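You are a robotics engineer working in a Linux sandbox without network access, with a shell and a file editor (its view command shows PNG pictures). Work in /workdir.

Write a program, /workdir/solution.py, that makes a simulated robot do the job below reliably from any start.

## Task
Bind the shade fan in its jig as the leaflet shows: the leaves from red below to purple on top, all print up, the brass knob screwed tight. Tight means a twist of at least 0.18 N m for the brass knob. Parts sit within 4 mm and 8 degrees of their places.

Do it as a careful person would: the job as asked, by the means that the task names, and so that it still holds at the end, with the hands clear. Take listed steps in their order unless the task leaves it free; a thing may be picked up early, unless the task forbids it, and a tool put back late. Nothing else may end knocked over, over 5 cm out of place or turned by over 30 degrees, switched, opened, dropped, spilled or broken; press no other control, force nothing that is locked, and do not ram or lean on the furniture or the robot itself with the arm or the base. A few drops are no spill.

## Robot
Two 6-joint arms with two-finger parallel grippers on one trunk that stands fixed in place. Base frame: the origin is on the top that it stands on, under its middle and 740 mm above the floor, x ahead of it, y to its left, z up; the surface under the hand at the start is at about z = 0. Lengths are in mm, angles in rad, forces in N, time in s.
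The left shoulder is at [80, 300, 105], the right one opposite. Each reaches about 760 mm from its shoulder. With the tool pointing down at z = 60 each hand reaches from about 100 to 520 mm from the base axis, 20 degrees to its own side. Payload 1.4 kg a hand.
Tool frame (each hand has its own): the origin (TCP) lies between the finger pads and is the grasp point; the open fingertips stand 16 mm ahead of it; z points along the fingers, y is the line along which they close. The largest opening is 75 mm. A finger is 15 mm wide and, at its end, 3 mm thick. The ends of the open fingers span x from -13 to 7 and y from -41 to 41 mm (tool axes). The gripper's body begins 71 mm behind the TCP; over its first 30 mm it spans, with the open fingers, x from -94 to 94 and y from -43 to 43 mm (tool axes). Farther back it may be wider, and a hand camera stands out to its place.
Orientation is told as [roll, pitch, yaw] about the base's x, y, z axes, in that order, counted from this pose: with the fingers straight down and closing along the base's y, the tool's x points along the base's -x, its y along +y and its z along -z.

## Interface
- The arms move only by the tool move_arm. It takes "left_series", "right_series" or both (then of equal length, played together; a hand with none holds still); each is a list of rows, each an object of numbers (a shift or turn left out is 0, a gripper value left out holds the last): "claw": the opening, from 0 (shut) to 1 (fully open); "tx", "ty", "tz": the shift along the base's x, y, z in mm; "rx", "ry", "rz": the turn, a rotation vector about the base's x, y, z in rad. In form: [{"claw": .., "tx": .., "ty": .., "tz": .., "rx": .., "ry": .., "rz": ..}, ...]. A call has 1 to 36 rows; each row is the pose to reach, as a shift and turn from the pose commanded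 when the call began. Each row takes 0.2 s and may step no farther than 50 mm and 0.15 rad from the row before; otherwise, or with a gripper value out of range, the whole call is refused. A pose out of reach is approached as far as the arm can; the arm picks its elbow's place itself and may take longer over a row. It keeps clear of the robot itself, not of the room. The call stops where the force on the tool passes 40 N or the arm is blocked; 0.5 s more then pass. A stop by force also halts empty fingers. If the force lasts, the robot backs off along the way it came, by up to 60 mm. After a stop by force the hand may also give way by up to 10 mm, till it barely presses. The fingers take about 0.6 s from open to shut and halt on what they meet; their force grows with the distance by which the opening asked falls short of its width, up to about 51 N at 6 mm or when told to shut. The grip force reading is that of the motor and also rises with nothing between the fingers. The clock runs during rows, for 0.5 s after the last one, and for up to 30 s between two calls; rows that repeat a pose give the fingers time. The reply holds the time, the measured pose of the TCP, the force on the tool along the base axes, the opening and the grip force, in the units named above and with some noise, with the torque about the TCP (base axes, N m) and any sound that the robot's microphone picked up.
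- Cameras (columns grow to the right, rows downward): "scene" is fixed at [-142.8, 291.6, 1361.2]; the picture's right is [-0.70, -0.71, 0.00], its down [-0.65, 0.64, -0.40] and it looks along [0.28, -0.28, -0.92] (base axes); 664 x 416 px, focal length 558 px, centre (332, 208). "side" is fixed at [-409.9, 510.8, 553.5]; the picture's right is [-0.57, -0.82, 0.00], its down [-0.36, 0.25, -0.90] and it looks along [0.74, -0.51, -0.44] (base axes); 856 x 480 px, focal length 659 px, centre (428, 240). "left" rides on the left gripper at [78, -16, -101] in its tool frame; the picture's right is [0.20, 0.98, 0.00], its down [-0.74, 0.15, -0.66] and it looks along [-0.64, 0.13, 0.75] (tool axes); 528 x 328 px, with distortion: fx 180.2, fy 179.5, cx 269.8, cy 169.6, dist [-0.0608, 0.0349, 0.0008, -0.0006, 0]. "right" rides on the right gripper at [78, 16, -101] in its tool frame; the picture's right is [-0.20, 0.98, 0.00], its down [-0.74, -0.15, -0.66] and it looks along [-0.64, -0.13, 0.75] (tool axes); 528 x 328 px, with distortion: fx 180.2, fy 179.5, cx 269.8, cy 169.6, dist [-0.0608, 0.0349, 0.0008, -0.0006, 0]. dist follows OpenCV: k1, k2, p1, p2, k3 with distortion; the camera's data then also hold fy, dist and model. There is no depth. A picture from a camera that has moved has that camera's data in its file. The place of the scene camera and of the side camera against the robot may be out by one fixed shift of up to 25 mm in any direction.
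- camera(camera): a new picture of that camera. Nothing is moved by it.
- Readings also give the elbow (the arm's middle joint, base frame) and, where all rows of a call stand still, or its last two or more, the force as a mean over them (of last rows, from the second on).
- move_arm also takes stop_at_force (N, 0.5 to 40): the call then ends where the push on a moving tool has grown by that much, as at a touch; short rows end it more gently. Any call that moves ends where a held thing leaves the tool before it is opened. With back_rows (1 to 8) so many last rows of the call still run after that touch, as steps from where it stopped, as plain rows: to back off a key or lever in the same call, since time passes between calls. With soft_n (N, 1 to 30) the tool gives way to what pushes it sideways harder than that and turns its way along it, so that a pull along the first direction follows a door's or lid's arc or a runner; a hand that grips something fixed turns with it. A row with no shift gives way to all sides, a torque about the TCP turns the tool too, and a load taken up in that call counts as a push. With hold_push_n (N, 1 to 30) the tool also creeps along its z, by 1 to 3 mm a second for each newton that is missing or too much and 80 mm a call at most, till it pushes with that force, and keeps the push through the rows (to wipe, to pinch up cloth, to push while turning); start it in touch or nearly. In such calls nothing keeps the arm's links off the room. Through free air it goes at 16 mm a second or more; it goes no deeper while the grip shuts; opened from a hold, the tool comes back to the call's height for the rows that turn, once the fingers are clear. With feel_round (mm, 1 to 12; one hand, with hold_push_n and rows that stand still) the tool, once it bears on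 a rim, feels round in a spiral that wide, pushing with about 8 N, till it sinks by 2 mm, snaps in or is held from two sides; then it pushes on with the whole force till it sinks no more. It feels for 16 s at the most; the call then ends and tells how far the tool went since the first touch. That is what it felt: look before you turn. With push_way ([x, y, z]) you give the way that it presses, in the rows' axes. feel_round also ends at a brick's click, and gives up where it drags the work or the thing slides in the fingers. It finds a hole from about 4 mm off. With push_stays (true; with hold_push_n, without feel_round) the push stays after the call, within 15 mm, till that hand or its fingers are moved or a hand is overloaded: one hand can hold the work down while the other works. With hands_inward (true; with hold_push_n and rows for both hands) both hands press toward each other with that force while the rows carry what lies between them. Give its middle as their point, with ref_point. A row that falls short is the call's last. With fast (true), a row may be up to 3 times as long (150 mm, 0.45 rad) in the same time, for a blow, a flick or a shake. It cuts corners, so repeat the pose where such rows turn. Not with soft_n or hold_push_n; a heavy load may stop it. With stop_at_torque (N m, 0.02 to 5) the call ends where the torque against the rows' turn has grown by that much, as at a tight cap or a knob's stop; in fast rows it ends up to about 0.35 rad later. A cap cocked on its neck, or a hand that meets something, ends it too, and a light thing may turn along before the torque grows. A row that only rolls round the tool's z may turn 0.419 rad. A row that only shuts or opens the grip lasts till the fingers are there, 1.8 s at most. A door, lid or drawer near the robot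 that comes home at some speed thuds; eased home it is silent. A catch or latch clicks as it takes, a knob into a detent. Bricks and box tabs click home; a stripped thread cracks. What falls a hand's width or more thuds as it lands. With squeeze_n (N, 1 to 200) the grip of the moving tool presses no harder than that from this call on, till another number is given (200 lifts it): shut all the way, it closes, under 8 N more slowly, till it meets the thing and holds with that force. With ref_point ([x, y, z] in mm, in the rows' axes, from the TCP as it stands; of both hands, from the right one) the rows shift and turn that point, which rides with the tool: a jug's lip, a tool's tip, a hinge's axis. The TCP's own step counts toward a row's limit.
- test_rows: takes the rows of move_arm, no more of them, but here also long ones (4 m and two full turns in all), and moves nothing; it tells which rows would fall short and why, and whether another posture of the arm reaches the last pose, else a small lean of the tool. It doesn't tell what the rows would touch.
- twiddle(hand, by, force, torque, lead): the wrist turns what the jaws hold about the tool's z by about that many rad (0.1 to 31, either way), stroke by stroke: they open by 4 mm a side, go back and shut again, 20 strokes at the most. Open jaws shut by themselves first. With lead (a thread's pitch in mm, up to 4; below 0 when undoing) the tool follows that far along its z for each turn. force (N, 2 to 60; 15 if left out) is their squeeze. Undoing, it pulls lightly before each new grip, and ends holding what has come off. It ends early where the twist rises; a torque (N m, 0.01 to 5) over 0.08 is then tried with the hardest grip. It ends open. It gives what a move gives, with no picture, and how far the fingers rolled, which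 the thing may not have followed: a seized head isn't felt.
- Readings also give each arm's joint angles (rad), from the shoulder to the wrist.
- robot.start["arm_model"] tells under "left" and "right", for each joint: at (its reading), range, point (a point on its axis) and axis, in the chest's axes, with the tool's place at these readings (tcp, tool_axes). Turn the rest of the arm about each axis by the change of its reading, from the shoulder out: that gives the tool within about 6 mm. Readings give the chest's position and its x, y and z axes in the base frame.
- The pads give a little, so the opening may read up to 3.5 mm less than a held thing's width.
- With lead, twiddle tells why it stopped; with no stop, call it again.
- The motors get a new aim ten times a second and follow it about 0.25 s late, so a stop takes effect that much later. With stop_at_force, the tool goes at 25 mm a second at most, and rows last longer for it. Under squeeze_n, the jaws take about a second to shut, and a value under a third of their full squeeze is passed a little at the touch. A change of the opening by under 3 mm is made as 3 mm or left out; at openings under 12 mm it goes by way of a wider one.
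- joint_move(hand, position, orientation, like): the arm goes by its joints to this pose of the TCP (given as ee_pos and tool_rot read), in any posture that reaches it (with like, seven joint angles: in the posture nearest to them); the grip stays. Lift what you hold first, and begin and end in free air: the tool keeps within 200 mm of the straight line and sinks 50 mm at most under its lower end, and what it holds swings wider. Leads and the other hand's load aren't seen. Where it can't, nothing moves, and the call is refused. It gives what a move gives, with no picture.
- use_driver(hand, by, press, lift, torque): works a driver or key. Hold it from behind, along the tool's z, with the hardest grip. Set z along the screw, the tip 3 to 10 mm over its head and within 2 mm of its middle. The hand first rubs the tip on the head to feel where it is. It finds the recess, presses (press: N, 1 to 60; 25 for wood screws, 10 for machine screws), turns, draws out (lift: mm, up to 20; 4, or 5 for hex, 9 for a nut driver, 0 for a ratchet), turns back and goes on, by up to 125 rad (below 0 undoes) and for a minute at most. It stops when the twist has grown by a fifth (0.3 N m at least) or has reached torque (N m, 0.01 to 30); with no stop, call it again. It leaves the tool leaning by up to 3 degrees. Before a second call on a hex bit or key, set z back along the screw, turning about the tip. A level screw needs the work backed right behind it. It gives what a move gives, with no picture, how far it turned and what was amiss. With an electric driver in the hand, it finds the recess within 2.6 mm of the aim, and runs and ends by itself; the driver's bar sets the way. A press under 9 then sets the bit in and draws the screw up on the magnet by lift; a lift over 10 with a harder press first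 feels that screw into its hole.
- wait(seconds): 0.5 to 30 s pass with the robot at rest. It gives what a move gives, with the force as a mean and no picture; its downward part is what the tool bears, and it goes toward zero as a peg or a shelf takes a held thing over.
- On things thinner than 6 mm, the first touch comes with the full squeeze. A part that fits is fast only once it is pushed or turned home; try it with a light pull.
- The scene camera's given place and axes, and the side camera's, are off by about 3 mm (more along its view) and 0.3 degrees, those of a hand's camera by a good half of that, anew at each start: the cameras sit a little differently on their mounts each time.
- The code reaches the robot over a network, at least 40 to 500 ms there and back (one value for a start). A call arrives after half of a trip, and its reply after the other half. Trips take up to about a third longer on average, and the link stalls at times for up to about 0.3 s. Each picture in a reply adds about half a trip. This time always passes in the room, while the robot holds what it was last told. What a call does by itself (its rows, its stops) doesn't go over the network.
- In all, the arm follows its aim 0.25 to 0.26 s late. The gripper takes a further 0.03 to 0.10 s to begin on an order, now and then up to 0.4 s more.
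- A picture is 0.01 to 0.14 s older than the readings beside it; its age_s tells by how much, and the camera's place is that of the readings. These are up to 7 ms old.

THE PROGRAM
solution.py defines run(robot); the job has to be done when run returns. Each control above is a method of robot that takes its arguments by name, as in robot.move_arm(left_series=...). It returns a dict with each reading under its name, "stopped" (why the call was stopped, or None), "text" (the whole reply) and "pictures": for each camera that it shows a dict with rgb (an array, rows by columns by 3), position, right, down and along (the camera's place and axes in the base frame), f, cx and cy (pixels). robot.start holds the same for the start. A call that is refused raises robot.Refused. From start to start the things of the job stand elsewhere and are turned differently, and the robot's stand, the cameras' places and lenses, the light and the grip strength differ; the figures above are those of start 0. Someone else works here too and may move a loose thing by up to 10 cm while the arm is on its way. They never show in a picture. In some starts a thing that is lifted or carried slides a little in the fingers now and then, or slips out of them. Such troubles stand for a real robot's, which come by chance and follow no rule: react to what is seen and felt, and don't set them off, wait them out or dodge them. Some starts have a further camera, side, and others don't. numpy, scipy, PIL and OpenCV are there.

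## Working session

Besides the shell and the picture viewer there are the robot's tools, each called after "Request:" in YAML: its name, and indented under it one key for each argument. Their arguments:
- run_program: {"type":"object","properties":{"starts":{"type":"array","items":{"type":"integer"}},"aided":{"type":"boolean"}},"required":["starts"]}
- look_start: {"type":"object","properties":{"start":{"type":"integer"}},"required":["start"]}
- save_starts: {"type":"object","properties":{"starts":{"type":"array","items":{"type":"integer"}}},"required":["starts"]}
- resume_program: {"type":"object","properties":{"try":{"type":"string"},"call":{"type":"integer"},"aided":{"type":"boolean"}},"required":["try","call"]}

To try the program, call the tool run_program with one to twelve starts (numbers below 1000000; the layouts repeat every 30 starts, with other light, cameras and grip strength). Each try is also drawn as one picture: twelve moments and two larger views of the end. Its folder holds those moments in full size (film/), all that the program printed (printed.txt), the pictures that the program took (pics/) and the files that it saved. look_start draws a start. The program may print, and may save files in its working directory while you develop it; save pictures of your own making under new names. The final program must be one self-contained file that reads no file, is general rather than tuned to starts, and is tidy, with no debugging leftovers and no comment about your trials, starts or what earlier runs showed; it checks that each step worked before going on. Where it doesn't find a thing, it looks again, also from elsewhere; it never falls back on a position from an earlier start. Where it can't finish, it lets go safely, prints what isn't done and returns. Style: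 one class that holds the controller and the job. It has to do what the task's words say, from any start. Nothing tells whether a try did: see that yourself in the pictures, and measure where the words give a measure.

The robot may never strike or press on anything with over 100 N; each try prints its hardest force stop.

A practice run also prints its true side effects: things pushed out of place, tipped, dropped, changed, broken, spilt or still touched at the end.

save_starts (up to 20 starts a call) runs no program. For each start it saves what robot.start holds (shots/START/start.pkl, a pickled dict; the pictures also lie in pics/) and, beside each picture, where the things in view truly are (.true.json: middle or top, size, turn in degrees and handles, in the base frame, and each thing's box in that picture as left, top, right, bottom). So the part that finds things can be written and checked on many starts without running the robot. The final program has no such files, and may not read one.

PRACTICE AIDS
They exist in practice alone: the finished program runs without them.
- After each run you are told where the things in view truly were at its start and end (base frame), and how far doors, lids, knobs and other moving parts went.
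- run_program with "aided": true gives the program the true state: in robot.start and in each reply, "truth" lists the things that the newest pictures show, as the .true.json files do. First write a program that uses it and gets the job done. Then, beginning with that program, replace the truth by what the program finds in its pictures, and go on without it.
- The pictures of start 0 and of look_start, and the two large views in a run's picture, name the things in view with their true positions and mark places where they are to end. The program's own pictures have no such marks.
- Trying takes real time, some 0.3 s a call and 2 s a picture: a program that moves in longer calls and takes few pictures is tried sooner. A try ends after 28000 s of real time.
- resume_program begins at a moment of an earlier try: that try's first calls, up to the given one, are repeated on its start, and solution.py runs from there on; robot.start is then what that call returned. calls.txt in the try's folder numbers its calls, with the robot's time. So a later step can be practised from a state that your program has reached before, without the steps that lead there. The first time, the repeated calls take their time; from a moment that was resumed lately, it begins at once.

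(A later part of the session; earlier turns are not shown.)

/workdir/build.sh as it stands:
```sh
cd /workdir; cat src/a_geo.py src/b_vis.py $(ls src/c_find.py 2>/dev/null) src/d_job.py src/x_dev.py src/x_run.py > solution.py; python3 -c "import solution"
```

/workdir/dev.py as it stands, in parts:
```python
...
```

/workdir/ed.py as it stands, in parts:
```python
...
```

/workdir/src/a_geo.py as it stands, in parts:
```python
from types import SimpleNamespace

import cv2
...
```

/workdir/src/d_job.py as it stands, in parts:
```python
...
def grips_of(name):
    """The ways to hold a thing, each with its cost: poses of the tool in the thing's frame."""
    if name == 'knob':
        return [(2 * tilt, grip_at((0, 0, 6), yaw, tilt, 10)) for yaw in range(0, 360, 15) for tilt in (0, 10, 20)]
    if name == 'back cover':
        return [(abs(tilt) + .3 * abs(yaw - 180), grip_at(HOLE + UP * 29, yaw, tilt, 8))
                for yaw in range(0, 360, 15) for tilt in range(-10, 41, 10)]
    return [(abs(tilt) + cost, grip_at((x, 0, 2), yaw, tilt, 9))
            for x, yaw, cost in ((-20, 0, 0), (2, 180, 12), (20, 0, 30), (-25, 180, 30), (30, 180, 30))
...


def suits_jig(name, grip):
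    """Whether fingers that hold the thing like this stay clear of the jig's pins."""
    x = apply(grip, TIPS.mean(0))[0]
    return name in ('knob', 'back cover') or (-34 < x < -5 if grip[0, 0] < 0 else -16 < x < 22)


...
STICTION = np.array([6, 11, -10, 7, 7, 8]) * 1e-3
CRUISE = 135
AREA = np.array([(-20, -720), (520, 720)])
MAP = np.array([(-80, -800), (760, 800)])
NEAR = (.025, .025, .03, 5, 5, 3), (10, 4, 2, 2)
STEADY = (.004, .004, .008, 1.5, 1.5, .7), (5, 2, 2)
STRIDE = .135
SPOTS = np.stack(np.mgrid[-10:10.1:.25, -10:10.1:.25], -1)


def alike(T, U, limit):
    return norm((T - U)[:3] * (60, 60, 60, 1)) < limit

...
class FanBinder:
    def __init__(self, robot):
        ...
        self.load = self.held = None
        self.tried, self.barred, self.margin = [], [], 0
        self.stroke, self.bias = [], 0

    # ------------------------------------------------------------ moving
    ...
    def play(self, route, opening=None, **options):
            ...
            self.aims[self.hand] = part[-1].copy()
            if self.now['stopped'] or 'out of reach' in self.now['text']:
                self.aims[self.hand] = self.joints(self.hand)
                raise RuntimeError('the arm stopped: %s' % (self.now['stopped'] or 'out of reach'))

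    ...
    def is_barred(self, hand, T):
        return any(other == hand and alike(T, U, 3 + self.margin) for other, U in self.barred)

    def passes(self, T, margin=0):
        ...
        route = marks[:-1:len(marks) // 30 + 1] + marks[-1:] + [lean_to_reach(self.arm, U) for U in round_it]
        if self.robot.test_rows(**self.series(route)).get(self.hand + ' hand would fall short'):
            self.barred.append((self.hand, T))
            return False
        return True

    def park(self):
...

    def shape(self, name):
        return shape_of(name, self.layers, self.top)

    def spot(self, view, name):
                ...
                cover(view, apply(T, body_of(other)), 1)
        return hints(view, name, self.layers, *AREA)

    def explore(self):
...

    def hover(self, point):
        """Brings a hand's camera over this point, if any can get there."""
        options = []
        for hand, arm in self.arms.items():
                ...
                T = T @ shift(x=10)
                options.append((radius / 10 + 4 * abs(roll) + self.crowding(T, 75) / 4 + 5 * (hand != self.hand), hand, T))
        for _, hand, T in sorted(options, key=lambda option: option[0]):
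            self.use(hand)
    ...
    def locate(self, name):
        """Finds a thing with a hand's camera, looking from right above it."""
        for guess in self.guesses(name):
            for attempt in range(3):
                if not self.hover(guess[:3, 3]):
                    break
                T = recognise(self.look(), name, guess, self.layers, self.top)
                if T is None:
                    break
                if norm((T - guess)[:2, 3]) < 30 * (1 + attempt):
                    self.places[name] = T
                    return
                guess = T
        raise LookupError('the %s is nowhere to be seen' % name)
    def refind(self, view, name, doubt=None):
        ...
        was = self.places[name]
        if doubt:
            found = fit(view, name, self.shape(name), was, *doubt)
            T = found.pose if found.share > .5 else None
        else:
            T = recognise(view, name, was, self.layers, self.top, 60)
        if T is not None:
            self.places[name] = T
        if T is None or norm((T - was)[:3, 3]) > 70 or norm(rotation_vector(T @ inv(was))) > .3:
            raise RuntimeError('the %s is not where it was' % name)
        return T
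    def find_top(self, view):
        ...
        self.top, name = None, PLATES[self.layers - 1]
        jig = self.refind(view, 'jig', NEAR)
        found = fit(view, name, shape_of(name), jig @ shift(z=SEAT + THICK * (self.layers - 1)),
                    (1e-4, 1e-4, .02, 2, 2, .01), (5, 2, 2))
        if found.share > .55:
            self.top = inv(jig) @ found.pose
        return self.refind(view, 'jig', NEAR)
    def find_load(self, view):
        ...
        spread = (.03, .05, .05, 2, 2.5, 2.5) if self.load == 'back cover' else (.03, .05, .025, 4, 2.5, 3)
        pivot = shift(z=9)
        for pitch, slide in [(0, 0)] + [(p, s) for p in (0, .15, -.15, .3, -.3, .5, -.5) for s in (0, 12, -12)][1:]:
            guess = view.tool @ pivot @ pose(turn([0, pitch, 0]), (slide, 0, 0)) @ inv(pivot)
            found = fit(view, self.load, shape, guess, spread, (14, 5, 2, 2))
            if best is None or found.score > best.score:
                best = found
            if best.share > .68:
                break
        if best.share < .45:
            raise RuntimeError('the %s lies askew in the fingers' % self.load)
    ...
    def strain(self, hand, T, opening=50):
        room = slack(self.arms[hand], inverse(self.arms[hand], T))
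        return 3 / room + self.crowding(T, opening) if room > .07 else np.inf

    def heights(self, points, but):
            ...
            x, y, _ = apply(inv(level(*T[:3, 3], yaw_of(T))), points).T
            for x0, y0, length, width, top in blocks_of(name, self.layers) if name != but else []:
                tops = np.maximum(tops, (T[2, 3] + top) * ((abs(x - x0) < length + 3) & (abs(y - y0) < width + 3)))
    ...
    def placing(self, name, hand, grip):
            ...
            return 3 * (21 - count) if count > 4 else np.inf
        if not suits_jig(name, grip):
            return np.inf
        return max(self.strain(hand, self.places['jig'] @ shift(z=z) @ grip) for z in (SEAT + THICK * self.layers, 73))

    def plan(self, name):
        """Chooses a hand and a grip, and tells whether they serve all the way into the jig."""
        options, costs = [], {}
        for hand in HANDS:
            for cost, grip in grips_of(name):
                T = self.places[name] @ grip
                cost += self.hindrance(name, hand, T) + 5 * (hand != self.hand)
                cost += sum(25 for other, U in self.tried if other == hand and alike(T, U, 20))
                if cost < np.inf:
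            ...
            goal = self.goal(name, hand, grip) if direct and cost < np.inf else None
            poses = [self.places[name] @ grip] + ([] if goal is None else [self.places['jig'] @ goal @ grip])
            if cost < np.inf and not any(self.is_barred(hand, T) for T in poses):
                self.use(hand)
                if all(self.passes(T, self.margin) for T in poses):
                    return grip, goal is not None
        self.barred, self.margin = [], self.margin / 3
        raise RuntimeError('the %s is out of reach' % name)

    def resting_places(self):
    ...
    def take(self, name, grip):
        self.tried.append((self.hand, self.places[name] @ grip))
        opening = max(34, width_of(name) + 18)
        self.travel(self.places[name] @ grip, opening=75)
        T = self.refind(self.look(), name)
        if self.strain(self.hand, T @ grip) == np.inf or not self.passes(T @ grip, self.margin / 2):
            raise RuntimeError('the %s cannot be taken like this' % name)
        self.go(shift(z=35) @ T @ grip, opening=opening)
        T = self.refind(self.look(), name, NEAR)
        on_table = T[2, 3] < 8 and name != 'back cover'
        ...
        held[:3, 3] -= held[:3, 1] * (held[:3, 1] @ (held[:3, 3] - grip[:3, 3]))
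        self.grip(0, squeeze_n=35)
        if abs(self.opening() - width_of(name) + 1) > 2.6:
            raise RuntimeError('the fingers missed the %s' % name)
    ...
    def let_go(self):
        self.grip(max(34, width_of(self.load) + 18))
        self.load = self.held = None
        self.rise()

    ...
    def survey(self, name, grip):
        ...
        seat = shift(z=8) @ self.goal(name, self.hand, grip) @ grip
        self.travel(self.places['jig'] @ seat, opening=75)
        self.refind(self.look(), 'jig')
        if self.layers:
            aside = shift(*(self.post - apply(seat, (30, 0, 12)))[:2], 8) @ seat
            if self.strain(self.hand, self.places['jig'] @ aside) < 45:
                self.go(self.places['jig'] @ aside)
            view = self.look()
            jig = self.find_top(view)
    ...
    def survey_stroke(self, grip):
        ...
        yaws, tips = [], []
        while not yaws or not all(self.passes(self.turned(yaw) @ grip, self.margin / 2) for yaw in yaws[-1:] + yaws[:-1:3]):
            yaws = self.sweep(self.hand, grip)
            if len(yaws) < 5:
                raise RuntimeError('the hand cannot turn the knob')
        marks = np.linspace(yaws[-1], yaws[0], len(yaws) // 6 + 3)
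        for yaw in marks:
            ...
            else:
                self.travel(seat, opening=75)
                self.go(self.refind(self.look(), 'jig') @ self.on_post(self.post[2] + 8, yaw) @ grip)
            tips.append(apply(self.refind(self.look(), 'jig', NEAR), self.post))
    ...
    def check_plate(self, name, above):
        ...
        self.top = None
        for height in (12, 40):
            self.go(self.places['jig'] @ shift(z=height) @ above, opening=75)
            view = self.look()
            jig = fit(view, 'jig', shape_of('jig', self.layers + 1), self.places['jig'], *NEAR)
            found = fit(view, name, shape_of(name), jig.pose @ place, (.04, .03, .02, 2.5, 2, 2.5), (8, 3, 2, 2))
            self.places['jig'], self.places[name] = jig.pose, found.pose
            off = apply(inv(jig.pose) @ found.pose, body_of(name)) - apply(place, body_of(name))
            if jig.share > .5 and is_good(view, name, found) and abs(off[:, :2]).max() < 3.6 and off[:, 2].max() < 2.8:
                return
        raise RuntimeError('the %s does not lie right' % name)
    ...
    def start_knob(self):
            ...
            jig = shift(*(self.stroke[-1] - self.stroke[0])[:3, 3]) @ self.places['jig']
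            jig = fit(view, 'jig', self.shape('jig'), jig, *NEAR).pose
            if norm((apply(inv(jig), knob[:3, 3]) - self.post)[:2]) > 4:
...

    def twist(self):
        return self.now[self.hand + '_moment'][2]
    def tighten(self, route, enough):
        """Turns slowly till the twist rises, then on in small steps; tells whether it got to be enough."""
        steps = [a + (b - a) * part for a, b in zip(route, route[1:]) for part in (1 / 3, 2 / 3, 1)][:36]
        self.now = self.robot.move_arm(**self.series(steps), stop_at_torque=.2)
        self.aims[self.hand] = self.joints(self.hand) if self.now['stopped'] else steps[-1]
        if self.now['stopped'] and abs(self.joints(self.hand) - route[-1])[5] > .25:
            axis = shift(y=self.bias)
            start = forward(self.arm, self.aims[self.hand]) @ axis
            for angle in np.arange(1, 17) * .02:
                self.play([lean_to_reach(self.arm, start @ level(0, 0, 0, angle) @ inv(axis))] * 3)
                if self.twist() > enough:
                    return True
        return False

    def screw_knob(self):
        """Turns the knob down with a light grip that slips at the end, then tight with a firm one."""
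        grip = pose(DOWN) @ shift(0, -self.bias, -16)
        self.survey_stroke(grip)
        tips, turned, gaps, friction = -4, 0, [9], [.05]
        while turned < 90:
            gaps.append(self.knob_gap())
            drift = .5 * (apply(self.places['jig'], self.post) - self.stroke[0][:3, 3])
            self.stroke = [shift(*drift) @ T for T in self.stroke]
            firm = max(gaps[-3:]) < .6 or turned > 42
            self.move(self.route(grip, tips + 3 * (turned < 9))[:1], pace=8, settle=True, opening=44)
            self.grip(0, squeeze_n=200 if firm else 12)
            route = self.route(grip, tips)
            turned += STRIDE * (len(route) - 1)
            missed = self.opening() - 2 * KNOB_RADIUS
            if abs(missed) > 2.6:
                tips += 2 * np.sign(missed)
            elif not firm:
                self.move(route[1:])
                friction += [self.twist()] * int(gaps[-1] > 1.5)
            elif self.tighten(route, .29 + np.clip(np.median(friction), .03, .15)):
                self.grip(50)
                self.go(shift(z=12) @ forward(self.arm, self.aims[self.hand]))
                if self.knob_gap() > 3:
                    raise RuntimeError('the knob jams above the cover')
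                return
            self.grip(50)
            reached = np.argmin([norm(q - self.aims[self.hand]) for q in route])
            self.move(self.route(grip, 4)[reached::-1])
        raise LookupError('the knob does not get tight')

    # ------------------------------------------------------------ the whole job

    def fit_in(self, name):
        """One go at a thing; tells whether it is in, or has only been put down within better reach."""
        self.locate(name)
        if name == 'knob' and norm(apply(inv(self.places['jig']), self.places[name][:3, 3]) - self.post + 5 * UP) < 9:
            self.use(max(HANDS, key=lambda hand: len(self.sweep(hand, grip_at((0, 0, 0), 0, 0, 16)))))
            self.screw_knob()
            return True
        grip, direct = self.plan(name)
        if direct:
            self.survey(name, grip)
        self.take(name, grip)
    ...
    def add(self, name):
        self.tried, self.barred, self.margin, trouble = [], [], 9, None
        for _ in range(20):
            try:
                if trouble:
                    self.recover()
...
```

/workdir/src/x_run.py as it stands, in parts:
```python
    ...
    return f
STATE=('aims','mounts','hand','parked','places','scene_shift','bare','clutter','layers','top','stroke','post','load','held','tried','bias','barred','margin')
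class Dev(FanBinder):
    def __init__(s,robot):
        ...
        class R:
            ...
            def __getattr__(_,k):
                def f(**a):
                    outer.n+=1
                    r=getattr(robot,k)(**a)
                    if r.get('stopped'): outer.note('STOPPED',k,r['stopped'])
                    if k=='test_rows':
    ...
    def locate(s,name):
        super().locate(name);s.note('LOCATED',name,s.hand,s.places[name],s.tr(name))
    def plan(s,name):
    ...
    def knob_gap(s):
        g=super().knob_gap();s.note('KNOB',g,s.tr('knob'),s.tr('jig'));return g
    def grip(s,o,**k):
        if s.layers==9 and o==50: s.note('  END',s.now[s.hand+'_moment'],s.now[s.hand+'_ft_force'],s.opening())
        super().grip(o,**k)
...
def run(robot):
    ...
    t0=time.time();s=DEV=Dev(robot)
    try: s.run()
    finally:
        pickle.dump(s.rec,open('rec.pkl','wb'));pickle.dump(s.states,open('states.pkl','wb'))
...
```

```bash
cd /workdir && grep -av "  fit" runs/018_start1/log.txt | cut -c1-220 | tail -12; cat > t28.py <<'E'
from lib import *
R=[r for r in recs('018_start1') if r['hand']!='scene']
ims=[]
for r in R:
    if 'jig' in r['truth'] and r['load'] is None and r['n']>45 and len(ims)<8:
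        v=view_of('018_start1',r);g=r['places']['jig'];t=r['truth']['jig']
        if norm(r['tool'][:2,3]-g[:2,3])>150: continue
        out=[]
        for L in (0,1):
            T=recognise(v,'jig',g,L,None);out.append(None if T is None else six(T))
        f=fit(v,'jig',shape_of('jig',1),g,(.08,.07,.08,9,9,8),(16,6,2,2))
        print(r['n'],out,'%.2f %.2f'%(f.share,f.tall),has_colour(v,'jig',f.pose),t['centre'],t['yaw'])
        ims.append(overlay(v,[f],scale=1))
mont(ims,3,'v/a.png')
E
python3 t28.py
```

```text
43 79   watch back cover [0.5 0.5 2.9] [ 0.5  0.1 70.7 -0.5 -0.6 -0.3] held [ -50.3   -2.    36.5 -179.2   10.1   -1. ] [-0.5, 0.6, -1.3] 
45 82   watch back cover [ -1.3  -1.5 -25.1] [-1.3 -1.  41.8 -0.   0.1  0.4] held [ -50.    -2.    36.3 -179.1   10.1   -1. ] [-0.5, -0.6, -0.3] 
47 85   watch back cover [ -1.9  -1.  -25.3] [-1.9 -0.6 41.7 -0.1 -0.1  0.3] held [ -49.9   -2.    36.4 -179.1   10.2   -1. ] [-0.3, -0.3, -0.4] 
49 88   watch back cover [ -1.6  -0.5 -25.7] [-1.6 -0.4 41.5 -0.  -0.2  0. ] held [ -49.8   -2.1   36.4 -179.1   10.5   -1. ] [0.6, -0.2, -0.3] 
51 91   watch back cover [ -1.1  -0.9 -25.4] [-1.1 -0.6 41.4 -0.1  0.2  0.3] held [ -49.7   -2.1   36.4 -179.1   10.3   -1.2] [0.7, 1.3, 0.1] 
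58 97 CHECK back cover [ 5.3  0.9 23.4 -1.7 -0.5 -0.1] TRUE [305.0, -134.0, 51.0] -91.0 tilt 5 z [22.0, 80.0]
58 97 TROUBLE back cover RuntimeError('the back cover does not lie right') @ ['check_plate', 'check_plate']
64 103 LOCATED jig right [ 304.4 -131.1    0.6   -1.1   -1.8  -87. ] TRUE [305.0, -120.0, 32.0] -90.0 tilt 0 z [0.0, 64.0]
64 103 BEGIN back cover
67 106 LOCATED back cover right [ 300.1 -140.8   42.   -14.7   -8.4  -88.4] TRUE [305.0, -134.0, 51.0] -91.0 tilt 5 z [22.0, 80.0]
69 106 PLAN back cover right [-61.7  -0.   36.5 180.   20.   -0. ] True
71 111 TROUBLE back cover RuntimeError('the jig is not where it was') @ ['survey', 'survey', 'refind']
56 [array([ 310.6, -127.3,    3. ,   -1.1,   -2.1,  -87. ]), array([ 309.9, -125.6,   -0.3,   -2. ,   -1.5,  -87.1])] 0.78 0.77 True [305.0, -120.0, 32.0] -90.0
58 [array([ 311.2, -129. ,    3.8,   -0.7,   -2.4,  -87. ]), array([ 311.2, -129. ,    3.8,   -0.7,   -2.4,  -87. ])] 0.82 0.84 True [305.0, -120.0, 32.0] -90.0
64 [array([ 304.4, -131.1,    0.6,   -1.1,   -1.8,  -87. ]), array([ 304.5, -131.1,    0.5,   -1.2,   -1.8,  -87. ])] 0.73 0.65 True [305.0, -120.0, 32.0] -90.0
67 [None, array([ 303.7, -130.7,    0.1,   -1.2,   -1.8,  -86.8])] 0.72 0.63 True [305.0, -120.0, 32.0] -90.0
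71 [None, array([ 309.9, -125.2,   -2.3,   -1.2,   -0.6,  -87.3])] 0.76 0.73 True [305.0, -120.0, 32.0] -90.0
77 [None, array([ 303.9, -130.4,   -1.7,   -1.9,   -1.2,  -86.9])] 0.67 0.56 True [305.0, -120.0, 32.0] -90.0
89 [None, array([ 304.2, -128.5,   -0.2,   -3.2,   -1.4,  -86.4])] 0.64 0.48 True [305.0, -120.0, 32.0] -90.0
97 [None, array([ 308. , -128.2,    0.9,   -2.7,   -1.7,  -86.3])] 0.54 0.45 True [305.0, -120.0, 32.0] -90.0
```

View /workdir/v/a.png

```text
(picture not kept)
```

```bash
cd /workdir
cat > e3.py <<'E'
from ed import *
J='src/d_job.py'
sub('src/a_geo.py',[("from types import SimpleNamespace\n","import re\nfrom types import SimpleNamespace\n")])
sub(J,[
("""        return [(2 * tilt, grip_at((0, 0, 6), yaw, tilt, 10)) for yaw in range(0, 360, 15) for tilt in (0, 10, 20)]
""","""        return [(2 * abs(tilt), grip_at((0, 0, 6), yaw, tilt, 10) @ shift(x=-3 * (tilt < 0)))
                for yaw in range(0, 360, 15) for tilt in (-22, -11, 0, 10, 20, 30)]
"""),
("""    \"\"\"Whether fingers that hold the thing like this stay clear of the jig's pins.\"\"\"
    x = apply(grip, TIPS.mean(0))[0]
    return name in ('knob', 'back cover') or (-34 < x < -5 if grip[0, 0] < 0 else -16 < x < 22)
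""","""    \"\"\"Whether a thing that is held like this can be seen well enough, with the fingers clear of the jig's pins.\"\"\"
    if name in ('knob', 'back cover'):
        return -.1 - .2 * (name != 'knob') < grip[2, 0] < (.4 if name == 'knob' else .3)
    x = apply(grip, TIPS.mean(0))[0]
    return -34 < x < -5 if grip[0, 0] < 0 else -16 < x < 22
"""),
("""def alike(T, U, limit):
""","""def clears_pole(arm, q):
    \"\"\"Whether the wrist's motor and the hand stay off the pole that leans back from the trunk.\"\"\"
    tool, _, axes = chain(arm, q)
    points = np.r_[[apply(tool, arm.wrist) + 72 * arm.sign[1] * axes[4]], apply(tool, hand_points(50))]
    gaps = np.hypot(points[:, 0] + .27 * (points[:, 2] - 90).clip(0), points[:, 1])
    return gaps[0] > 68 and gaps[1:].min() > 38


def alike(T, U, limit):
"""),
("""        self.tried, self.barred, self.margin = [], [], 0
        self.stroke, self.bias = [], 0
""","""        self.sights, self.tried, self.barred, self.margin = {}, [], [], MARGIN
        self.stroke, self.bias, self.turns = [], 0, 0
"""),
("CRUISE = 135\n","CRUISE = 135\nMARGIN = 9\nPATIENCE = 4500\n"),
("""            if self.now['stopped'] or 'out of reach' in self.now['text']:
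                self.aims[self.hand] = self.joints(self.hand)
""","""            short = re.search(r'out of reach.*?row (\\d+)', self.now['text'])
            if short:
                self.barred.append((self.hand, forward(self.arm, part[int(short.group(1)) - 1]), 20))
            if self.now['stopped'] or short:
                self.aims[self.hand] = self.joints(self.hand)
"""),
("""        return any(other == hand and alike(T, U, 3 + self.margin) for other, U in self.barred)
""","""        return any(other == hand and alike(T, U, limit) for other, U, limit in self.barred)
"""),
("""        if self.robot.test_rows(**self.series(route)).get(self.hand + ' hand would fall short'):
            self.barred.append((self.hand, T))
            return False
        return True
""","""        if all(clears_pole(self.arm, q) for q in route[1:]):
            if not self.robot.test_rows(**self.series(route)).get(self.hand + ' hand would fall short'):
                return True
        self.barred.append((self.hand, T, 3 + self.margin))
        return False

    def relax(self, why):
        \"\"\"Settles for less room from now on, and tells why this go ends.\"\"\"
        self.barred, self.margin = [], self.margin / 3
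        return RuntimeError(why)

    def wide(self, name):
        \"\"\"The opening on the way to a thing: full for the sake of the view, unless room is short.\"\"\"
        return 75 if self.margin == MARGIN else max(34, width_of(name) + 12)
"""),
("""    def shape(self, name):
        return shape_of(name, self.layers, self.top)
""","""    def filled(self):
        \"\"\"How many plates lie in the jig, counting one that doesn't lie right yet.\"\"\"
        stray = [T for name, T in self.places.items() if name in PLATES[self.layers:][:1] and name != self.load]
        return self.layers + sum(norm((T - self.places['jig'])[:2, 3]) < 45 for T in stray if 'jig' in self.places)
"""),
("        return hints(view, name, self.layers, *AREA)\n","        return hints(view, name, self.filled(), *AREA)\n"),
("""    def hover(self, point):
        \"\"\"Brings a hand's camera over this point, if any can get there.\"\"\"
""","""    def hover(self, point, spared):
        \"\"\"Brings a hand's camera over this point, if any can get there; spared hands come last.\"\"\"
"""),
("""                options.append((radius / 10 + 4 * abs(roll) + self.crowding(T, 75) / 4 + 5 * (hand != self.hand), hand, T))
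""","""                cost = radius / 10 + 4 * abs(roll) + self.crowding(T, 75) / 4 + 5 * (hand != self.hand)
                options.append((cost + 100 * (hand in spared), hand, T))
"""),
("""        for guess in self.guesses(name):
            for attempt in range(3):
                if not self.hover(guess[:3, 3]):
                    break
                T = recognise(self.look(), name, guess, self.layers, self.top)
                if T is None:
                    break
                if norm((T - guess)[:2, 3]) < 30 * (1 + attempt):
                    self.places[name] = T
                    return
""","""        spared = list(self.sights) if name != 'jig' and self.margin < MARGIN else []
        for guess in self.guesses(name):
            for attempt in range(3):
                if not self.hover(guess[:3, 3], spared):
                    break
                view = self.look()
                T = recognise(view, name, guess, self.filled(), self.top)
                if T is None:
                    break
                if norm((T - guess)[:2, 3]) < 30 * (1 + attempt):
                    self.places[name] = T
                    return view
"""),
("""        if doubt:
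            found = fit(view, name, self.shape(name), was, *doubt)
            T = found.pose if found.share > .5 else None
        else:
            T = recognise(view, name, was, self.layers, self.top, 60)
        if T is not None:
            self.places[name] = T
        if T is None or norm((T - was)[:3, 3]) > 70 or norm(rotation_vector(T @ inv(was))) > .3:
""","""        found = doubt and fit(view, name, shape_of(name, self.filled(), self.top), was, *doubt)
        T = found.pose if found and found.share > .5 else recognise(view, name, was, self.filled(), self.top, 60)
        if T is not None:
            self.places[name] = T
        if T is None or norm((T - was)[:3, 3]) > (25 if doubt else 70) or norm(rotation_vector(T @ inv(was))) > .3:
"""),
("""        jig = self.refind(view, 'jig', NEAR)
        found = fit(view, name, shape_of(name), jig @ shift(z=SEAT + THICK * (self.layers - 1)),
                    (1e-4, 1e-4, .02, 2, 2, .01), (5, 2, 2))
        if found.share > .55:
""","""        jig = self.refind(view, 'jig', NEAR)
        found = fit(view, name, shape_of(name), jig @ shift(z=SEAT + THICK * (self.layers - 1)),
                    (1e-4, 1e-4, .02, 2, 2, .01), (5, 2, 2))
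        if found.share > .55 and self.filled() == self.layers:
"""),
("""        pivot = shift(z=9)
        for pitch, slide in [(0, 0)] + [(p, s) for p in (0, .15, -.15, .3, -.3, .5, -.5) for s in (0, 12, -12)][1:]:
            guess = view.tool @ pivot @ pose(turn([0, pitch, 0]), (slide, 0, 0)) @ inv(pivot)
            found = fit(view, self.load, shape, guess, spread, (14, 5, 2, 2))
            if best is None or found.score > best.score:
                best = found
            if best.share > .68:
                break
""","""        pivot, slides = shift(z=9), (0,) if self.load in ('knob', 'back cover') else (0, 12, -12)
        for pitch, slide in [(p, s) for p in (0, .15, -.15, .3, -.3, .5, -.5) for s in slides]:
            guess = view.tool @ pivot @ pose(turn([0, pitch, 0]), (slide, 0, 0)) @ inv(pivot)
            found = fit(view, self.load, shape, guess, spread, (14, 5, 2, 2))
            if best is None or found.share > best.share + .06 and found.score > best.score:
                best = found
            if best.share > .68:
                break
"""),
("""        room = slack(self.arms[hand], inverse(self.arms[hand], T))
        return 3 / room + self.crowding(T, opening) if room > .07 else np.inf
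""","""        q = inverse(self.arms[hand], T)
        room = slack(self.arms[hand], q)
        if room < .07 or norm(T[:2, 3]) < 220 and not clears_pole(self.arms[hand], q):
            return np.inf
        return 3 / room + self.crowding(T, opening)
"""),
("for x0, y0, length, width, top in blocks_of(name, self.layers) if name != but else []:","for x0, y0, length, width, top in blocks_of(name, self.layers) if name != but else []:"+""),
("""        if name == 'knob':
            count = len(self.sweep(hand, grip))
            return 3 * (21 - count) if count > 4 else np.inf
        if not suits_jig(name, grip):
            return np.inf
""","""        if not suits_jig(name, grip):
            return np.inf
        if name == 'knob':
            count = len(self.sweep(hand, grip))
            return 3 * (21 - count) if count > 4 else np.inf
"""),
("""        options, costs = [], {}
        for hand in HANDS:
            for cost, grip in grips_of(name):
                T = self.places[name] @ grip
""","""        options, costs = [], {}
        places = {hand: self.sights.get(hand, self.places[name]) for hand in HANDS}
        for hand in HANDS:
            for cost, grip in grips_of(name):
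                T = places[hand] @ grip
"""),
("""            poses = [self.places[name] @ grip] + ([] if goal is None else [self.places['jig'] @ goal @ grip])
            if cost < np.inf and not any(self.is_barred(hand, T) for T in poses):
                self.use(hand)
                if all(self.passes(T, self.margin) for T in poses):
                    return grip, goal is not None
        self.barred, self.margin = [], self.margin / 3
        raise RuntimeError('the %s is out of reach' % name)
""","""            poses = [places[hand] @ grip] + ([] if goal is None else [self.places['jig'] @ goal @ grip])
            if cost < np.inf and not any(self.is_barred(hand, T) for T in poses):
                self.use(hand)
                if abs(self.opening() - self.wide(name)) > 4:
                    self.grip(self.wide(name))
                if all(self.passes(T, self.margin) for T in poses):
                    self.places[name] = places[hand]
                    return grip, goal is not None
        raise self.relax('the %s is out of reach' % name)
"""),
("""        opening = max(34, width_of(name) + 18)
        self.travel(self.places[name] @ grip, opening=75)
        T = self.refind(self.look(), name)
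        if self.strain(self.hand, T @ grip) == np.inf or not self.passes(T @ grip, self.margin / 2):
            raise RuntimeError('the %s cannot be taken like this' % name)
        self.go(shift(z=35) @ T @ grip, opening=opening)
""","""        self.sights.pop(self.hand, None)
        self.travel(self.places[name] @ grip, opening=self.wide(name))
        T = self.sights[self.hand] = self.refind(self.look(), name)
        self.grip(self.narrow(name))
        if self.strain(self.hand, T @ grip) == np.inf or not self.passes(T @ grip, self.margin / 2):
            raise RuntimeError('the %s cannot be taken like this' % name)
        self.go(shift(z=35) @ T @ grip)
"""),
("""        self.grip(0, squeeze_n=35)
""","""        self.sights = {}
        self.grip(0, squeeze_n=35)
"""),
("""        self.grip(max(34, width_of(self.load) + 18))
        self.load = self.held = None
""","""        self.grip(self.narrow(self.load))
        self.load = self.held = None
"""),
("""    def wide(self, name):
        \"\"\"The opening on the way to a thing: full for the sake of the view, unless room is short.\"\"\"
        return 75 if self.margin == MARGIN else max(34, width_of(name) + 12)
""","""    def narrow(self, name):
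        \"\"\"The opening with which the fingers go down beside a thing.\"\"\"
        return max(34, width_of(name) + (18 if self.margin == MARGIN else 13))

    def wide(self, name):
        \"\"\"The opening on the way to a thing: full for the sake of the view, unless room is short.\"\"\"
        return 75 if self.margin == MARGIN else self.narrow(name)
"""),
("""        self.travel(self.places['jig'] @ seat, opening=75)
        self.refind(self.look(), 'jig')
        if self.layers:
            aside = shift(*(self.post - apply(seat, (30, 0, 12)))[:2], 8) @ seat
            if self.strain(self.hand, self.places['jig'] @ aside) < 45:
                self.go(self.places['jig'] @ aside)
""","""        self.travel(self.places['jig'] @ seat, opening=self.wide(name))
        self.refind(self.look(), 'jig')
        if self.layers and self.filled() == self.layers:
            aside = self.places['jig'] @ shift(*(self.post - apply(seat, (30, 0, 12)))[:2], 8) @ seat
            if self.strain(self.hand, aside) < 45 and not self.is_barred(self.hand, aside):
                self.go(aside)
"""),
("""            if len(yaws) < 5:
                raise RuntimeError('the hand cannot turn the knob')
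""","""            if len(yaws) < 5:
                raise self.relax('the hand cannot turn the knob')
"""),
("""        while not yaws or not all(self.passes(self.turned(yaw) @ grip, self.margin / 2) for yaw in yaws[-1:] + yaws[:-1:3]):
""","""        while not yaws or not all(self.passes(self.turned(yaw) @ grip, self.margin) for yaw in yaws[-1:] + yaws[:-1:4]):
"""),
("                self.travel(seat, opening=75)\n","                self.travel(seat, opening=self.wide('knob'))\n"),
("""        for height in (12, 40):
            self.go(self.places['jig'] @ shift(z=height) @ above, opening=75)
""","""        slop = 2.8 if self.layers < 3 else 5
        for height in (12, 40, 25):
            self.go(self.places['jig'] @ shift(z=height) @ above, opening=self.wide(name))
"""),
("abs(off[:, :2]).max() < 3.6 and off[:, 2].max() < 2.8:","abs(off[:, :2]).max() < 3.6 and off[:, 2].max() < slop:"),
("shape_of('jig', self.layers + 1), self.places['jig'], *NEAR)","shape_of('jig', self.layers + 1), self.places['jig'], *NEAR)"+""),
("jig = fit(view, 'jig', self.shape('jig'), jig, *NEAR).pose","jig = fit(view, 'jig', shape_of('jig', self.layers, self.top), jig, *NEAR).pose"),
])
E
python3 e3.py && grep -n "self.shape(" src/d_job.py; grep -n "def start_knob" src/d_job.py
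```

```text
722:    def start_knob(self):
```

```bash
cd /workdir && cat > e4.py <<'E'
from ed import *
J='src/d_job.py'
sub(J,[("""    if name in ('knob', 'back cover'):
        return -.1 - .2 * (name != 'knob') < grip[2, 0] < (.4 if name == 'knob' else .3)
""","""    if name == 'knob':
        return -.17 < grip[2, 0] < .45
    if name == 'back cover':
        return abs(grip[2, 0]) < .3
"""),
("""            jig = fit(view, 'jig', shape_of('jig', self.layers + 1), self.places['jig'], *NEAR)
            found = fit(view, name, shape_of(name), jig.pose @ place, (.04, .03, .02, 2.5, 2, 2.5), (8, 3, 2, 2))
            self.places['jig'], self.places[name] = jig.pose, found.pose
            off = apply(inv(jig.pose) @ found.pose, body_of(name)) - apply(place, body_of(name))
            if jig.share > .5 and is_good(view, name, found) and abs(off[:, :2]).max() < 3.6 and off[:, 2].max() < slop:
""","""            jig = self.refind(view, 'jig', NEAR)
            found = fit(view, name, shape_of(name), jig @ place, (.04, .03, .02, 2.5, 2, 2.5), (8, 3, 2, 2))
            self.places[name] = found.pose
            off = apply(inv(jig) @ found.pose, body_of(name)) - apply(place, body_of(name))
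            if is_good(view, name, found) and abs(off[:, :2]).max() < 3.6 and off[:, 2].max() < slop:
"""),
])
between(J,"    def start_knob(self):","    def twist(self):",'''    def turn_knob(self, route):
        """Follows a stroke; tells how many steps the hand got through, and whether the fingers slipped."""
        try:
            self.move(route)
        except RuntimeError:
            steps, slipped = self.progress(route), 'left the tool' in self.now['text']
            if not slipped:
                self.stroke = self.stroke[:max(5, steps)]
            return steps, slipped
        return len(route) - 1, False

    def progress(self, route):
        return int(np.argmin([norm(q - self.aims[self.hand]) for q in route]))

    def start_knob(self):
        """Sets the knob on the post and gives it its first turn."""
        self.bias, self.turns = np.clip(apply(inv(self.held), (0, 0, 6))[1], -3.5, 3.5), 0
        self.thread(self.on_post(self.post[2], yaw_of(inv(self.places['jig']) @ self.stroke[0])))
        self.follow_post(1)
        stroke, route = self.stroke, self.route(inv(self.stroke[0]) @ self.tool(self.hand), -4)
        steps, _ = self.turn_knob(route)
        try:
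            view = self.look()
            knob = self.find_load(view)
            self.places['jig'] = shift(*(stroke[steps] - stroke[0])[:3, 3]) @ self.places['jig']
            if norm((apply(inv(self.refind(view, 'jig', NEAR)), knob[:3, 3]) - self.post)[:2]) > 4:
                raise RuntimeError('the knob has slid off the post')
        except RuntimeError:
            self.move(route[steps::-1])
            raise
        self.grip(self.narrow('knob'))
        self.places['knob'] = knob
        self.load = self.held = None

    def follow_post(self, part):
        """Shifts the stroke toward where the post was last seen from its beginning."""
        drift = part * (apply(self.places['jig'], self.post) - self.stroke[0][:3, 3])
        self.stroke = [shift(*drift) @ T for T in self.stroke]

    def sits_on_post(self, view):
        """Whether the knob, just found in this picture, is on the post."""
        knob = self.places['knob'][:3, 3]
        if knob[2] < 28 or norm(knob - apply(self.places['jig'], self.post)) > 70:
            return False
        return norm((apply(inv(self.refind(view, 'jig')), knob) - self.post)[:2]) < 12

    def knob_gap(self):
        """How far the knob stands above the front cover, if that shows."""
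        view = self.look()
        jig = self.refind(view, 'jig', NEAR)
        found = fit(view, 'knob', knob_shape, jig @ self.on_post(62, 0), (.01, .01, .001, .7, .7, 3), (6, 2, 2))
        self.places['knob'] = found.pose
        x, y, z = apply(inv(jig), found.pose[:3, 3])
        if is_good(view, 'knob', found) and norm((x, y) - self.post[:2]) < 3:
            return z - SEAT - THICK * self.layers
        if self.turns < CAUGHT:
            raise RuntimeError('the knob is not on the post')
        return np.nan

''')
between(J,"    def screw_knob(self):","    # ------------------------------------------------------------ the whole job",'''    def screw_knob(self):
        """Turns the knob down with a light grip that slips at the end, then tight with a firm one."""
        grip = pose(DOWN) @ shift(0, -self.bias, -16)
        self.survey_stroke(grip)
        tips, gaps, friction, seated = -4, [9], [.05], False
        while self.turns < 110:
            gaps.append(self.knob_gap())
            self.follow_post(.5)
            firm = seated or all(gap < .6 for gap in gaps[-3:]) or self.turns > 42
            self.move(self.route(grip, tips + 3 * (self.turns < 9))[:1], pace=8, settle=True, opening=44)
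            self.grip(0, squeeze_n=200 if firm else 12)
            route, idle = self.route(grip, tips), np.clip(np.median(friction), .03, .15)
            missed = self.opening() - 2 * KNOB_RADIUS
            if abs(missed) > 2.6:
                tips += 2 * np.sign(missed)
                if not -9 < tips < 3:
                    self.turns = 0
                    raise RuntimeError('the fingers miss the knob')
            elif not firm:
                seated = self.turn_knob(route)[1] or self.twist() > idle + .1
                friction += [self.twist()] * int(gaps[-1] > 1.5 and not seated)
            elif self.tighten(route, .29 + idle):
                self.grip(self.narrow('knob'))
                self.go(shift(z=12) @ forward(self.arm, self.aims[self.hand]))
                if self.knob_gap() > 3 and self.turns < 28:
                    raise RuntimeError('the knob jams above the cover')
                return
            steps = self.progress(route)
            self.turns += STRIDE * steps
            self.grip(self.narrow('knob'))
            self.move(self.route(grip, 4)[steps::-1])
        raise LookupError('the knob does not get tight')

''')
sub(J,[("""        self.locate(name)
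        if name == 'knob' and norm(apply(inv(self.places['jig']), self.places[name][:3, 3]) - self.post + 5 * UP) < 9:
""","""        view = self.locate(name) if self.turns < CAUGHT else None
        if name == 'knob' and (view is None or self.sits_on_post(view)):
"""),
("""        grip, direct = self.plan(name)
        if direct:
""","""        self.sights = {hand: T for hand, T in self.sights.items() if norm((T - self.places[name])[:3, 3]) < 45}
        self.sights.setdefault(self.hand, self.places[name])
        grip, direct = self.plan(name)
        if direct:
"""),
("""        self.tried, self.barred, self.margin, trouble = [], [], 9, None
        for _ in range(20):
            try:
""","""        self.sights, self.tried, self.barred, self.margin, trouble = {}, [], [], MARGIN, None
        for go in range(1, 21):
            if self.now['clock'] > PATIENCE:
                raise LookupError('it takes too long')
            if go % 5 == 0:
                self.relax()
            try:
"""),
("""    def relax(self, why):
        \"\"\"Settles for less room from now on, and tells why this go ends.\"\"\"
        self.barred, self.margin = [], self.margin / 3
        return RuntimeError(why)
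""","""    def relax(self):
        \"\"\"Settles for less room round the hand from now on.\"\"\"
        self.barred, self.margin = [], self.margin / 3
"""),
("        raise self.relax('the %s is out of reach' % name)\n","        self.relax()\n        raise RuntimeError('the %s is out of reach' % name)\n"),
("                raise self.relax('the hand cannot turn the knob')\n","                self.relax()\n                raise RuntimeError('the hand cannot turn the knob')\n"),
("STRIDE = .135\n","STRIDE = .135\nCAUGHT = 6\n"),
("""        steps = [a + (b - a) * part for a, b in zip(route, route[1:]) for part in (1 / 3, 2 / 3, 1)][:36]
        self.now = self.robot.move_arm(**self.series(steps), stop_at_torque=.2)
        self.aims[self.hand] = self.joints(self.hand) if self.now['stopped'] else steps[-1]
        if self.now['stopped'] and abs(self.joints(self.hand) - route[-1])[5] > .25:
            axis = shift(y=self.bias)
            start = forward(self.arm, self.aims[self.hand]) @ axis
            for angle in np.arange(1, 17) * .02:
                self.play([lean_to_reach(self.arm, start @ level(0, 0, 0, angle) @ inv(axis))] * 3)
                if self.twist() > enough:
                    return True
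        return False
""","""        try:
            self.play([a + (b - a) * part for a, b in zip(route, route[1:]) for part in (1 / 3, 2 / 3, 1)][:36],
                      stop_at_torque=.2)
            return False
        except RuntimeError:
            if 'torque' not in (self.now['stopped'] or ''):
                raise
        if abs(self.joints(self.hand) - route[-1])[5] > .25:
            axis = shift(y=self.bias)
            start = forward(self.arm, self.aims[self.hand]) @ axis
            for angle in np.arange(1, 17) * .02:
                self.play([lean_to_reach(self.arm, start @ level(0, 0, 0, angle) @ inv(axis))] * 3)
                if self.twist() > enough:
                    return True
        return False
"""),
])
X='src/x_run.py'
sub(X,[("'barred','margin')","'barred','margin','sights','turns')"),
("""        super().locate(name);s.note('LOCATED',name,s.hand,s.places[name],s.tr(name))""","""        v=super().locate(name);s.note('LOCATED',name,s.hand,s.places[name],s.tr(name));return v"""),
("        if s.layers==9 and o==50: s.note(","        if s.layers==9 and o and s.opening()<32: s.note("),
("                    outer.n+=1\n","                    outer.n+=1\n                    if time.time()-T0>ABORT: raise Abort()\n"),
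("class Dev(FanBinder):","T0=time.time();ABORT=4800\nclass Abort(BaseException): pass\nclass Dev(FanBinder):"),
("    try: s.run()\n","    try: s.run()\n    except Abort: print('ABORTED')\n"),
("s.note('KNOB',g,","s.note('KNOB',float(g),'turns',float(s.turns),"),
("s.events[:6])","[e[:60] for e in s.events[:7]],len(s.events))"),
])
sub('t12.py',[("s.tried=[];s.margin=9","s.tried=[];s.barred=[];s.margin=9"),("    def locate(s,n): s.places[n]=s.P[n]","    def locate(s,n): s.places[n]=s.P[n]\n    def opening(s): return 75")])
E
python3 e4.py && sh build.sh && python3 -c "import ast;ast.parse(open('solution.py').read())" && grep -a -m2 -B1 -A1 "left the tool" runs/018_start4/log.txt | head -3; (python3 t12.py $(seq 0 14) > o1.txt 2>&1 & python3 t12.py $(seq 15 29) > o2.txt 2>&1; wait; cat o1.txt o2.txt)
```

```text
665 1102 KNOB 0.48 TRUE [305.0, -55.0, 64.0] -8.0 tilt 0 z [58.0, 71.0] TRUE [305.0, -120.0, 32.0] -90.0 tilt 0 z [0.0, 64.0]
668 1107 STOPPED move_arm stopped in row 20 (right hand): the held thing left the tool; the commanded pose is now the measured one
668 1113 TROUBLE knob RuntimeError('the arm stopped: stopped in row 20 (right hand): the held thing left the tool; the commanded pose is now the measured one') @ ['screw_knob', 'move', 'play']
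0 2s 
1 2s 
2 1s 
3 1s 
4 1s 
5 1s 
6 6s orang r t0 h5 pinf; ->[ 180. -100.  120.]; yello r t10 h15 pinf; ->[ 180. -100.  -60.]; blue r t0 h5 pinf; ->[ 180. -100.  120.]
7 1s 
8 1s 
9 9s red l t-10 h10 pinf; ->[240. -60.  30.]; green l t0 h11 pinf; ->[100. 540. 150.]; teal l t0 h6 pinf; ->[100. 540. 150.]; front l t0 h7 pinf; ->[100. 540. 150.]
10 1s 
11 1s 
12 1s yello r t0 h40 p8
13 10s orang l t0 h8 pinf; ->[ 140. -120. -165.]; yello l t0 h5 pinf; ->[ 140. -120. -165.]; teal l t10 h38 p12; blue l t0 h6 pinf; ->[ 140. -120. -165.]; purpl l t-5 h14 pinf; ->[ 120. -120. -165.]
14 6s red l t0 h6 pinf; ->[360.  20.   0.]; green l t0 h5 pinf; ->[360.  20.   0.]; teal l t5 h5 pinf; ->[360.  20.   0.]; front l t0 h5 pinf; ->[360.  20.   0.]
15 20s red l t-10 h12 pinf; ->[200.  40.  30.]; yello l t10 h38 p34; green l t0 h11 pinf; ->[200.  40.  30.]; teal l t0 h6 pinf; ->[200.  40.  30.]; front l t0 h7 pinf; ->[200.  40.  30.]
16 3s red l t0 h6 pinf; ->[120. -80.  30.]
17 3s yello r t5 h5 pinf; ->[180. -80. -60.]
18 2s knob r t0 h82 p0
19 1s 
20 6s red l t0 h6 pinf; ->[ 140. -100.   15.]; green l t0 h5 pinf; ->[ 140. -100.   15.]; teal r t0 h12 pinf; ->[ 100. -140.    0.]; front l t0 h5 pinf; ->[ 140. -100.   15.]; knob r t0 h36 p0
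21 1s 
22 1s 
23 1s 
24 3s yello l t0 h5 pinf; ->[200. 500. -30.]
25 1s 
26 1s yello r t10 h44 p7
27 4s yello r t10 h46 pinf; ->[ 160. -180.  -30.]; teal l t10 h57 p8
28 3s yello r t10 h8 pinf; ->[ 100. -580.  180.]
29 1s 
```

```bash
cd /workdir && cat t26.py; python3 t26.py 2>&1 | cut -c1-230 | tail -30; grep -a "PLAN back" runs/01[568]*/log.txt | cut -c1-110
```

```text
from lib import *
import sys,re
for run in sys.argv[1:]:
    D={d['n']:d for d in recs(run)}
    for l in open(f'runs/{run}/log.txt'):
        if 'PLAN back' in l: print(run,l.strip()[:90])
        if 'CHECK back' in l: print('     ',l.strip()[:120])
        m=re.search(r'  watch back cover \[(.*?)\] \[(.*?)\] held \[(.*?)\]',l)
        if not m: continue
        d=D[int(l.split()[0])];t=d['truth'];meas=np.array(m[2].split(),float)
        if 'back cover' not in t: continue
        k=t['back cover'];j=t['jig']
        off=turn(UP*-np.radians(j['yaw']))@(np.array(k['centre'])-j['centre'])+(0,0,32-22.5)
        M=pose(Rotation.from_euler('xyz',meas[3:],degrees=True).as_matrix(),meas[:3])
        c=apply(M,(0,0,22.5))-(0,0,22.5)
        print('   ',l.split()[0],'err',off-c,'z %.0f'%meas[2],'held',np.array(m[3].split(),float))
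runs/015_start15/log.txt:10 24 PLAN back cover left [-61.8   4.5  35.1 180.   40.   60. ] False
runs/015_start15/log.txt:33 56 PLAN back cover left [-64.4   0.   37.  180.    0.  -60. ] True
runs/015_start29/log.txt:10 24 PLAN back cover left [-64.4   0.   37.  180.    0.   -0. ] True
runs/015_start29/log.txt:50 69 PLAN back cover left [-64.4   0.   37.  180.    0.   -0. ] True
runs/015_start5/log.txt:10 25 PLAN back cover right [-64.4   0.   37.  180.    0.   -0. ] True
runs/015_start5/log.txt:31 47 PLAN back cover right [-64.4   0.   37.  180.    0.  -75. ] True
runs/015_start7/log.txt:10 28 PLAN back cover right [-64.4   0.   37.  180.    0.   30. ] True
runs/016_start0/log.txt:11 34 PLAN back cover right [-61.7  -0.   36.5 180.   20.   -0. ] True
runs/016_start15/log.txt:10 38 PLAN back cover left [-61.8   4.5  35.1 180.   40.   60. ] False
runs/016_start15/log.txt:33 73 PLAN back cover left [-64.4   0.   37.  180.    0.  -45. ] True
runs/016_start29/log.txt:11 33 PLAN back cover left [-64.4   0.   37.  180.    0.   -0. ] True
runs/016_start5/log.txt:14 33 PLAN back cover right [ -64.4    0.    37.   180.     0.  -105. ] True
runs/016_start7/log.txt:11 37 PLAN back cover right [-64.4   0.   37.  180.    0.   30. ] True
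runs/016_start9/log.txt:35 33 PLAN back cover left [-63.7  -1.2  36.9 180.  -10.  120. ] True
runs/016_start9/log.txt:76 57 PLAN back cover left [ -63.7    1.2   36.9 -180.   -10.  -120. ] True
runs/018_start1/log.txt:23 56 PLAN back cover right [-63.   -0.   36.9 180.   10.   -0. ] True
runs/018_start1/log.txt:69 106 PLAN back cover right [-61.7  -0.   36.5 180.   20.   -0. ] True
runs/018_start15/log.txt:10 34 PLAN back cover left [-61.8   4.5  35.1 180.   40.   60. ] False
runs/018_start15/log.txt:33 69 PLAN back cover left [-64.4   0.   37.  180.    0.  -45. ] True
runs/018_start2/log.txt:11 36 PLAN back cover right [-59.4  -1.3  35.1 180.   40.  -15. ] True
runs/018_start2/log.txt:64 141 PLAN back cover right [-62.5  -1.9  36.5 180.   20.  -45. ] True
runs/018_start2/log.txt:94 193 PLAN back cover right [-63.4  -3.9  35.9 180.   30.  -75. ] True
runs/018_start2/log.txt:139 280 PLAN back cover right [-61.7  -0.   36.5 180.   20.   -0. ] True
runs/018_start3/log.txt:12 33 PLAN back cover right [-60.5  -1.   35.9 180.   30.  -15. ] True
runs/018_start4/log.txt:11 34 PLAN back cover right [-60.9  -2.   35.9 180.   30.  -30. ] True
runs/018_start4/log.txt:61 117 PLAN back cover right [-64.4   0.   37.  180.    0.   -0. ] True
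runs/018_start6/log.txt:11 36 PLAN back cover right [-64.4   0.   37.  180.    0.   -0. ] True
```

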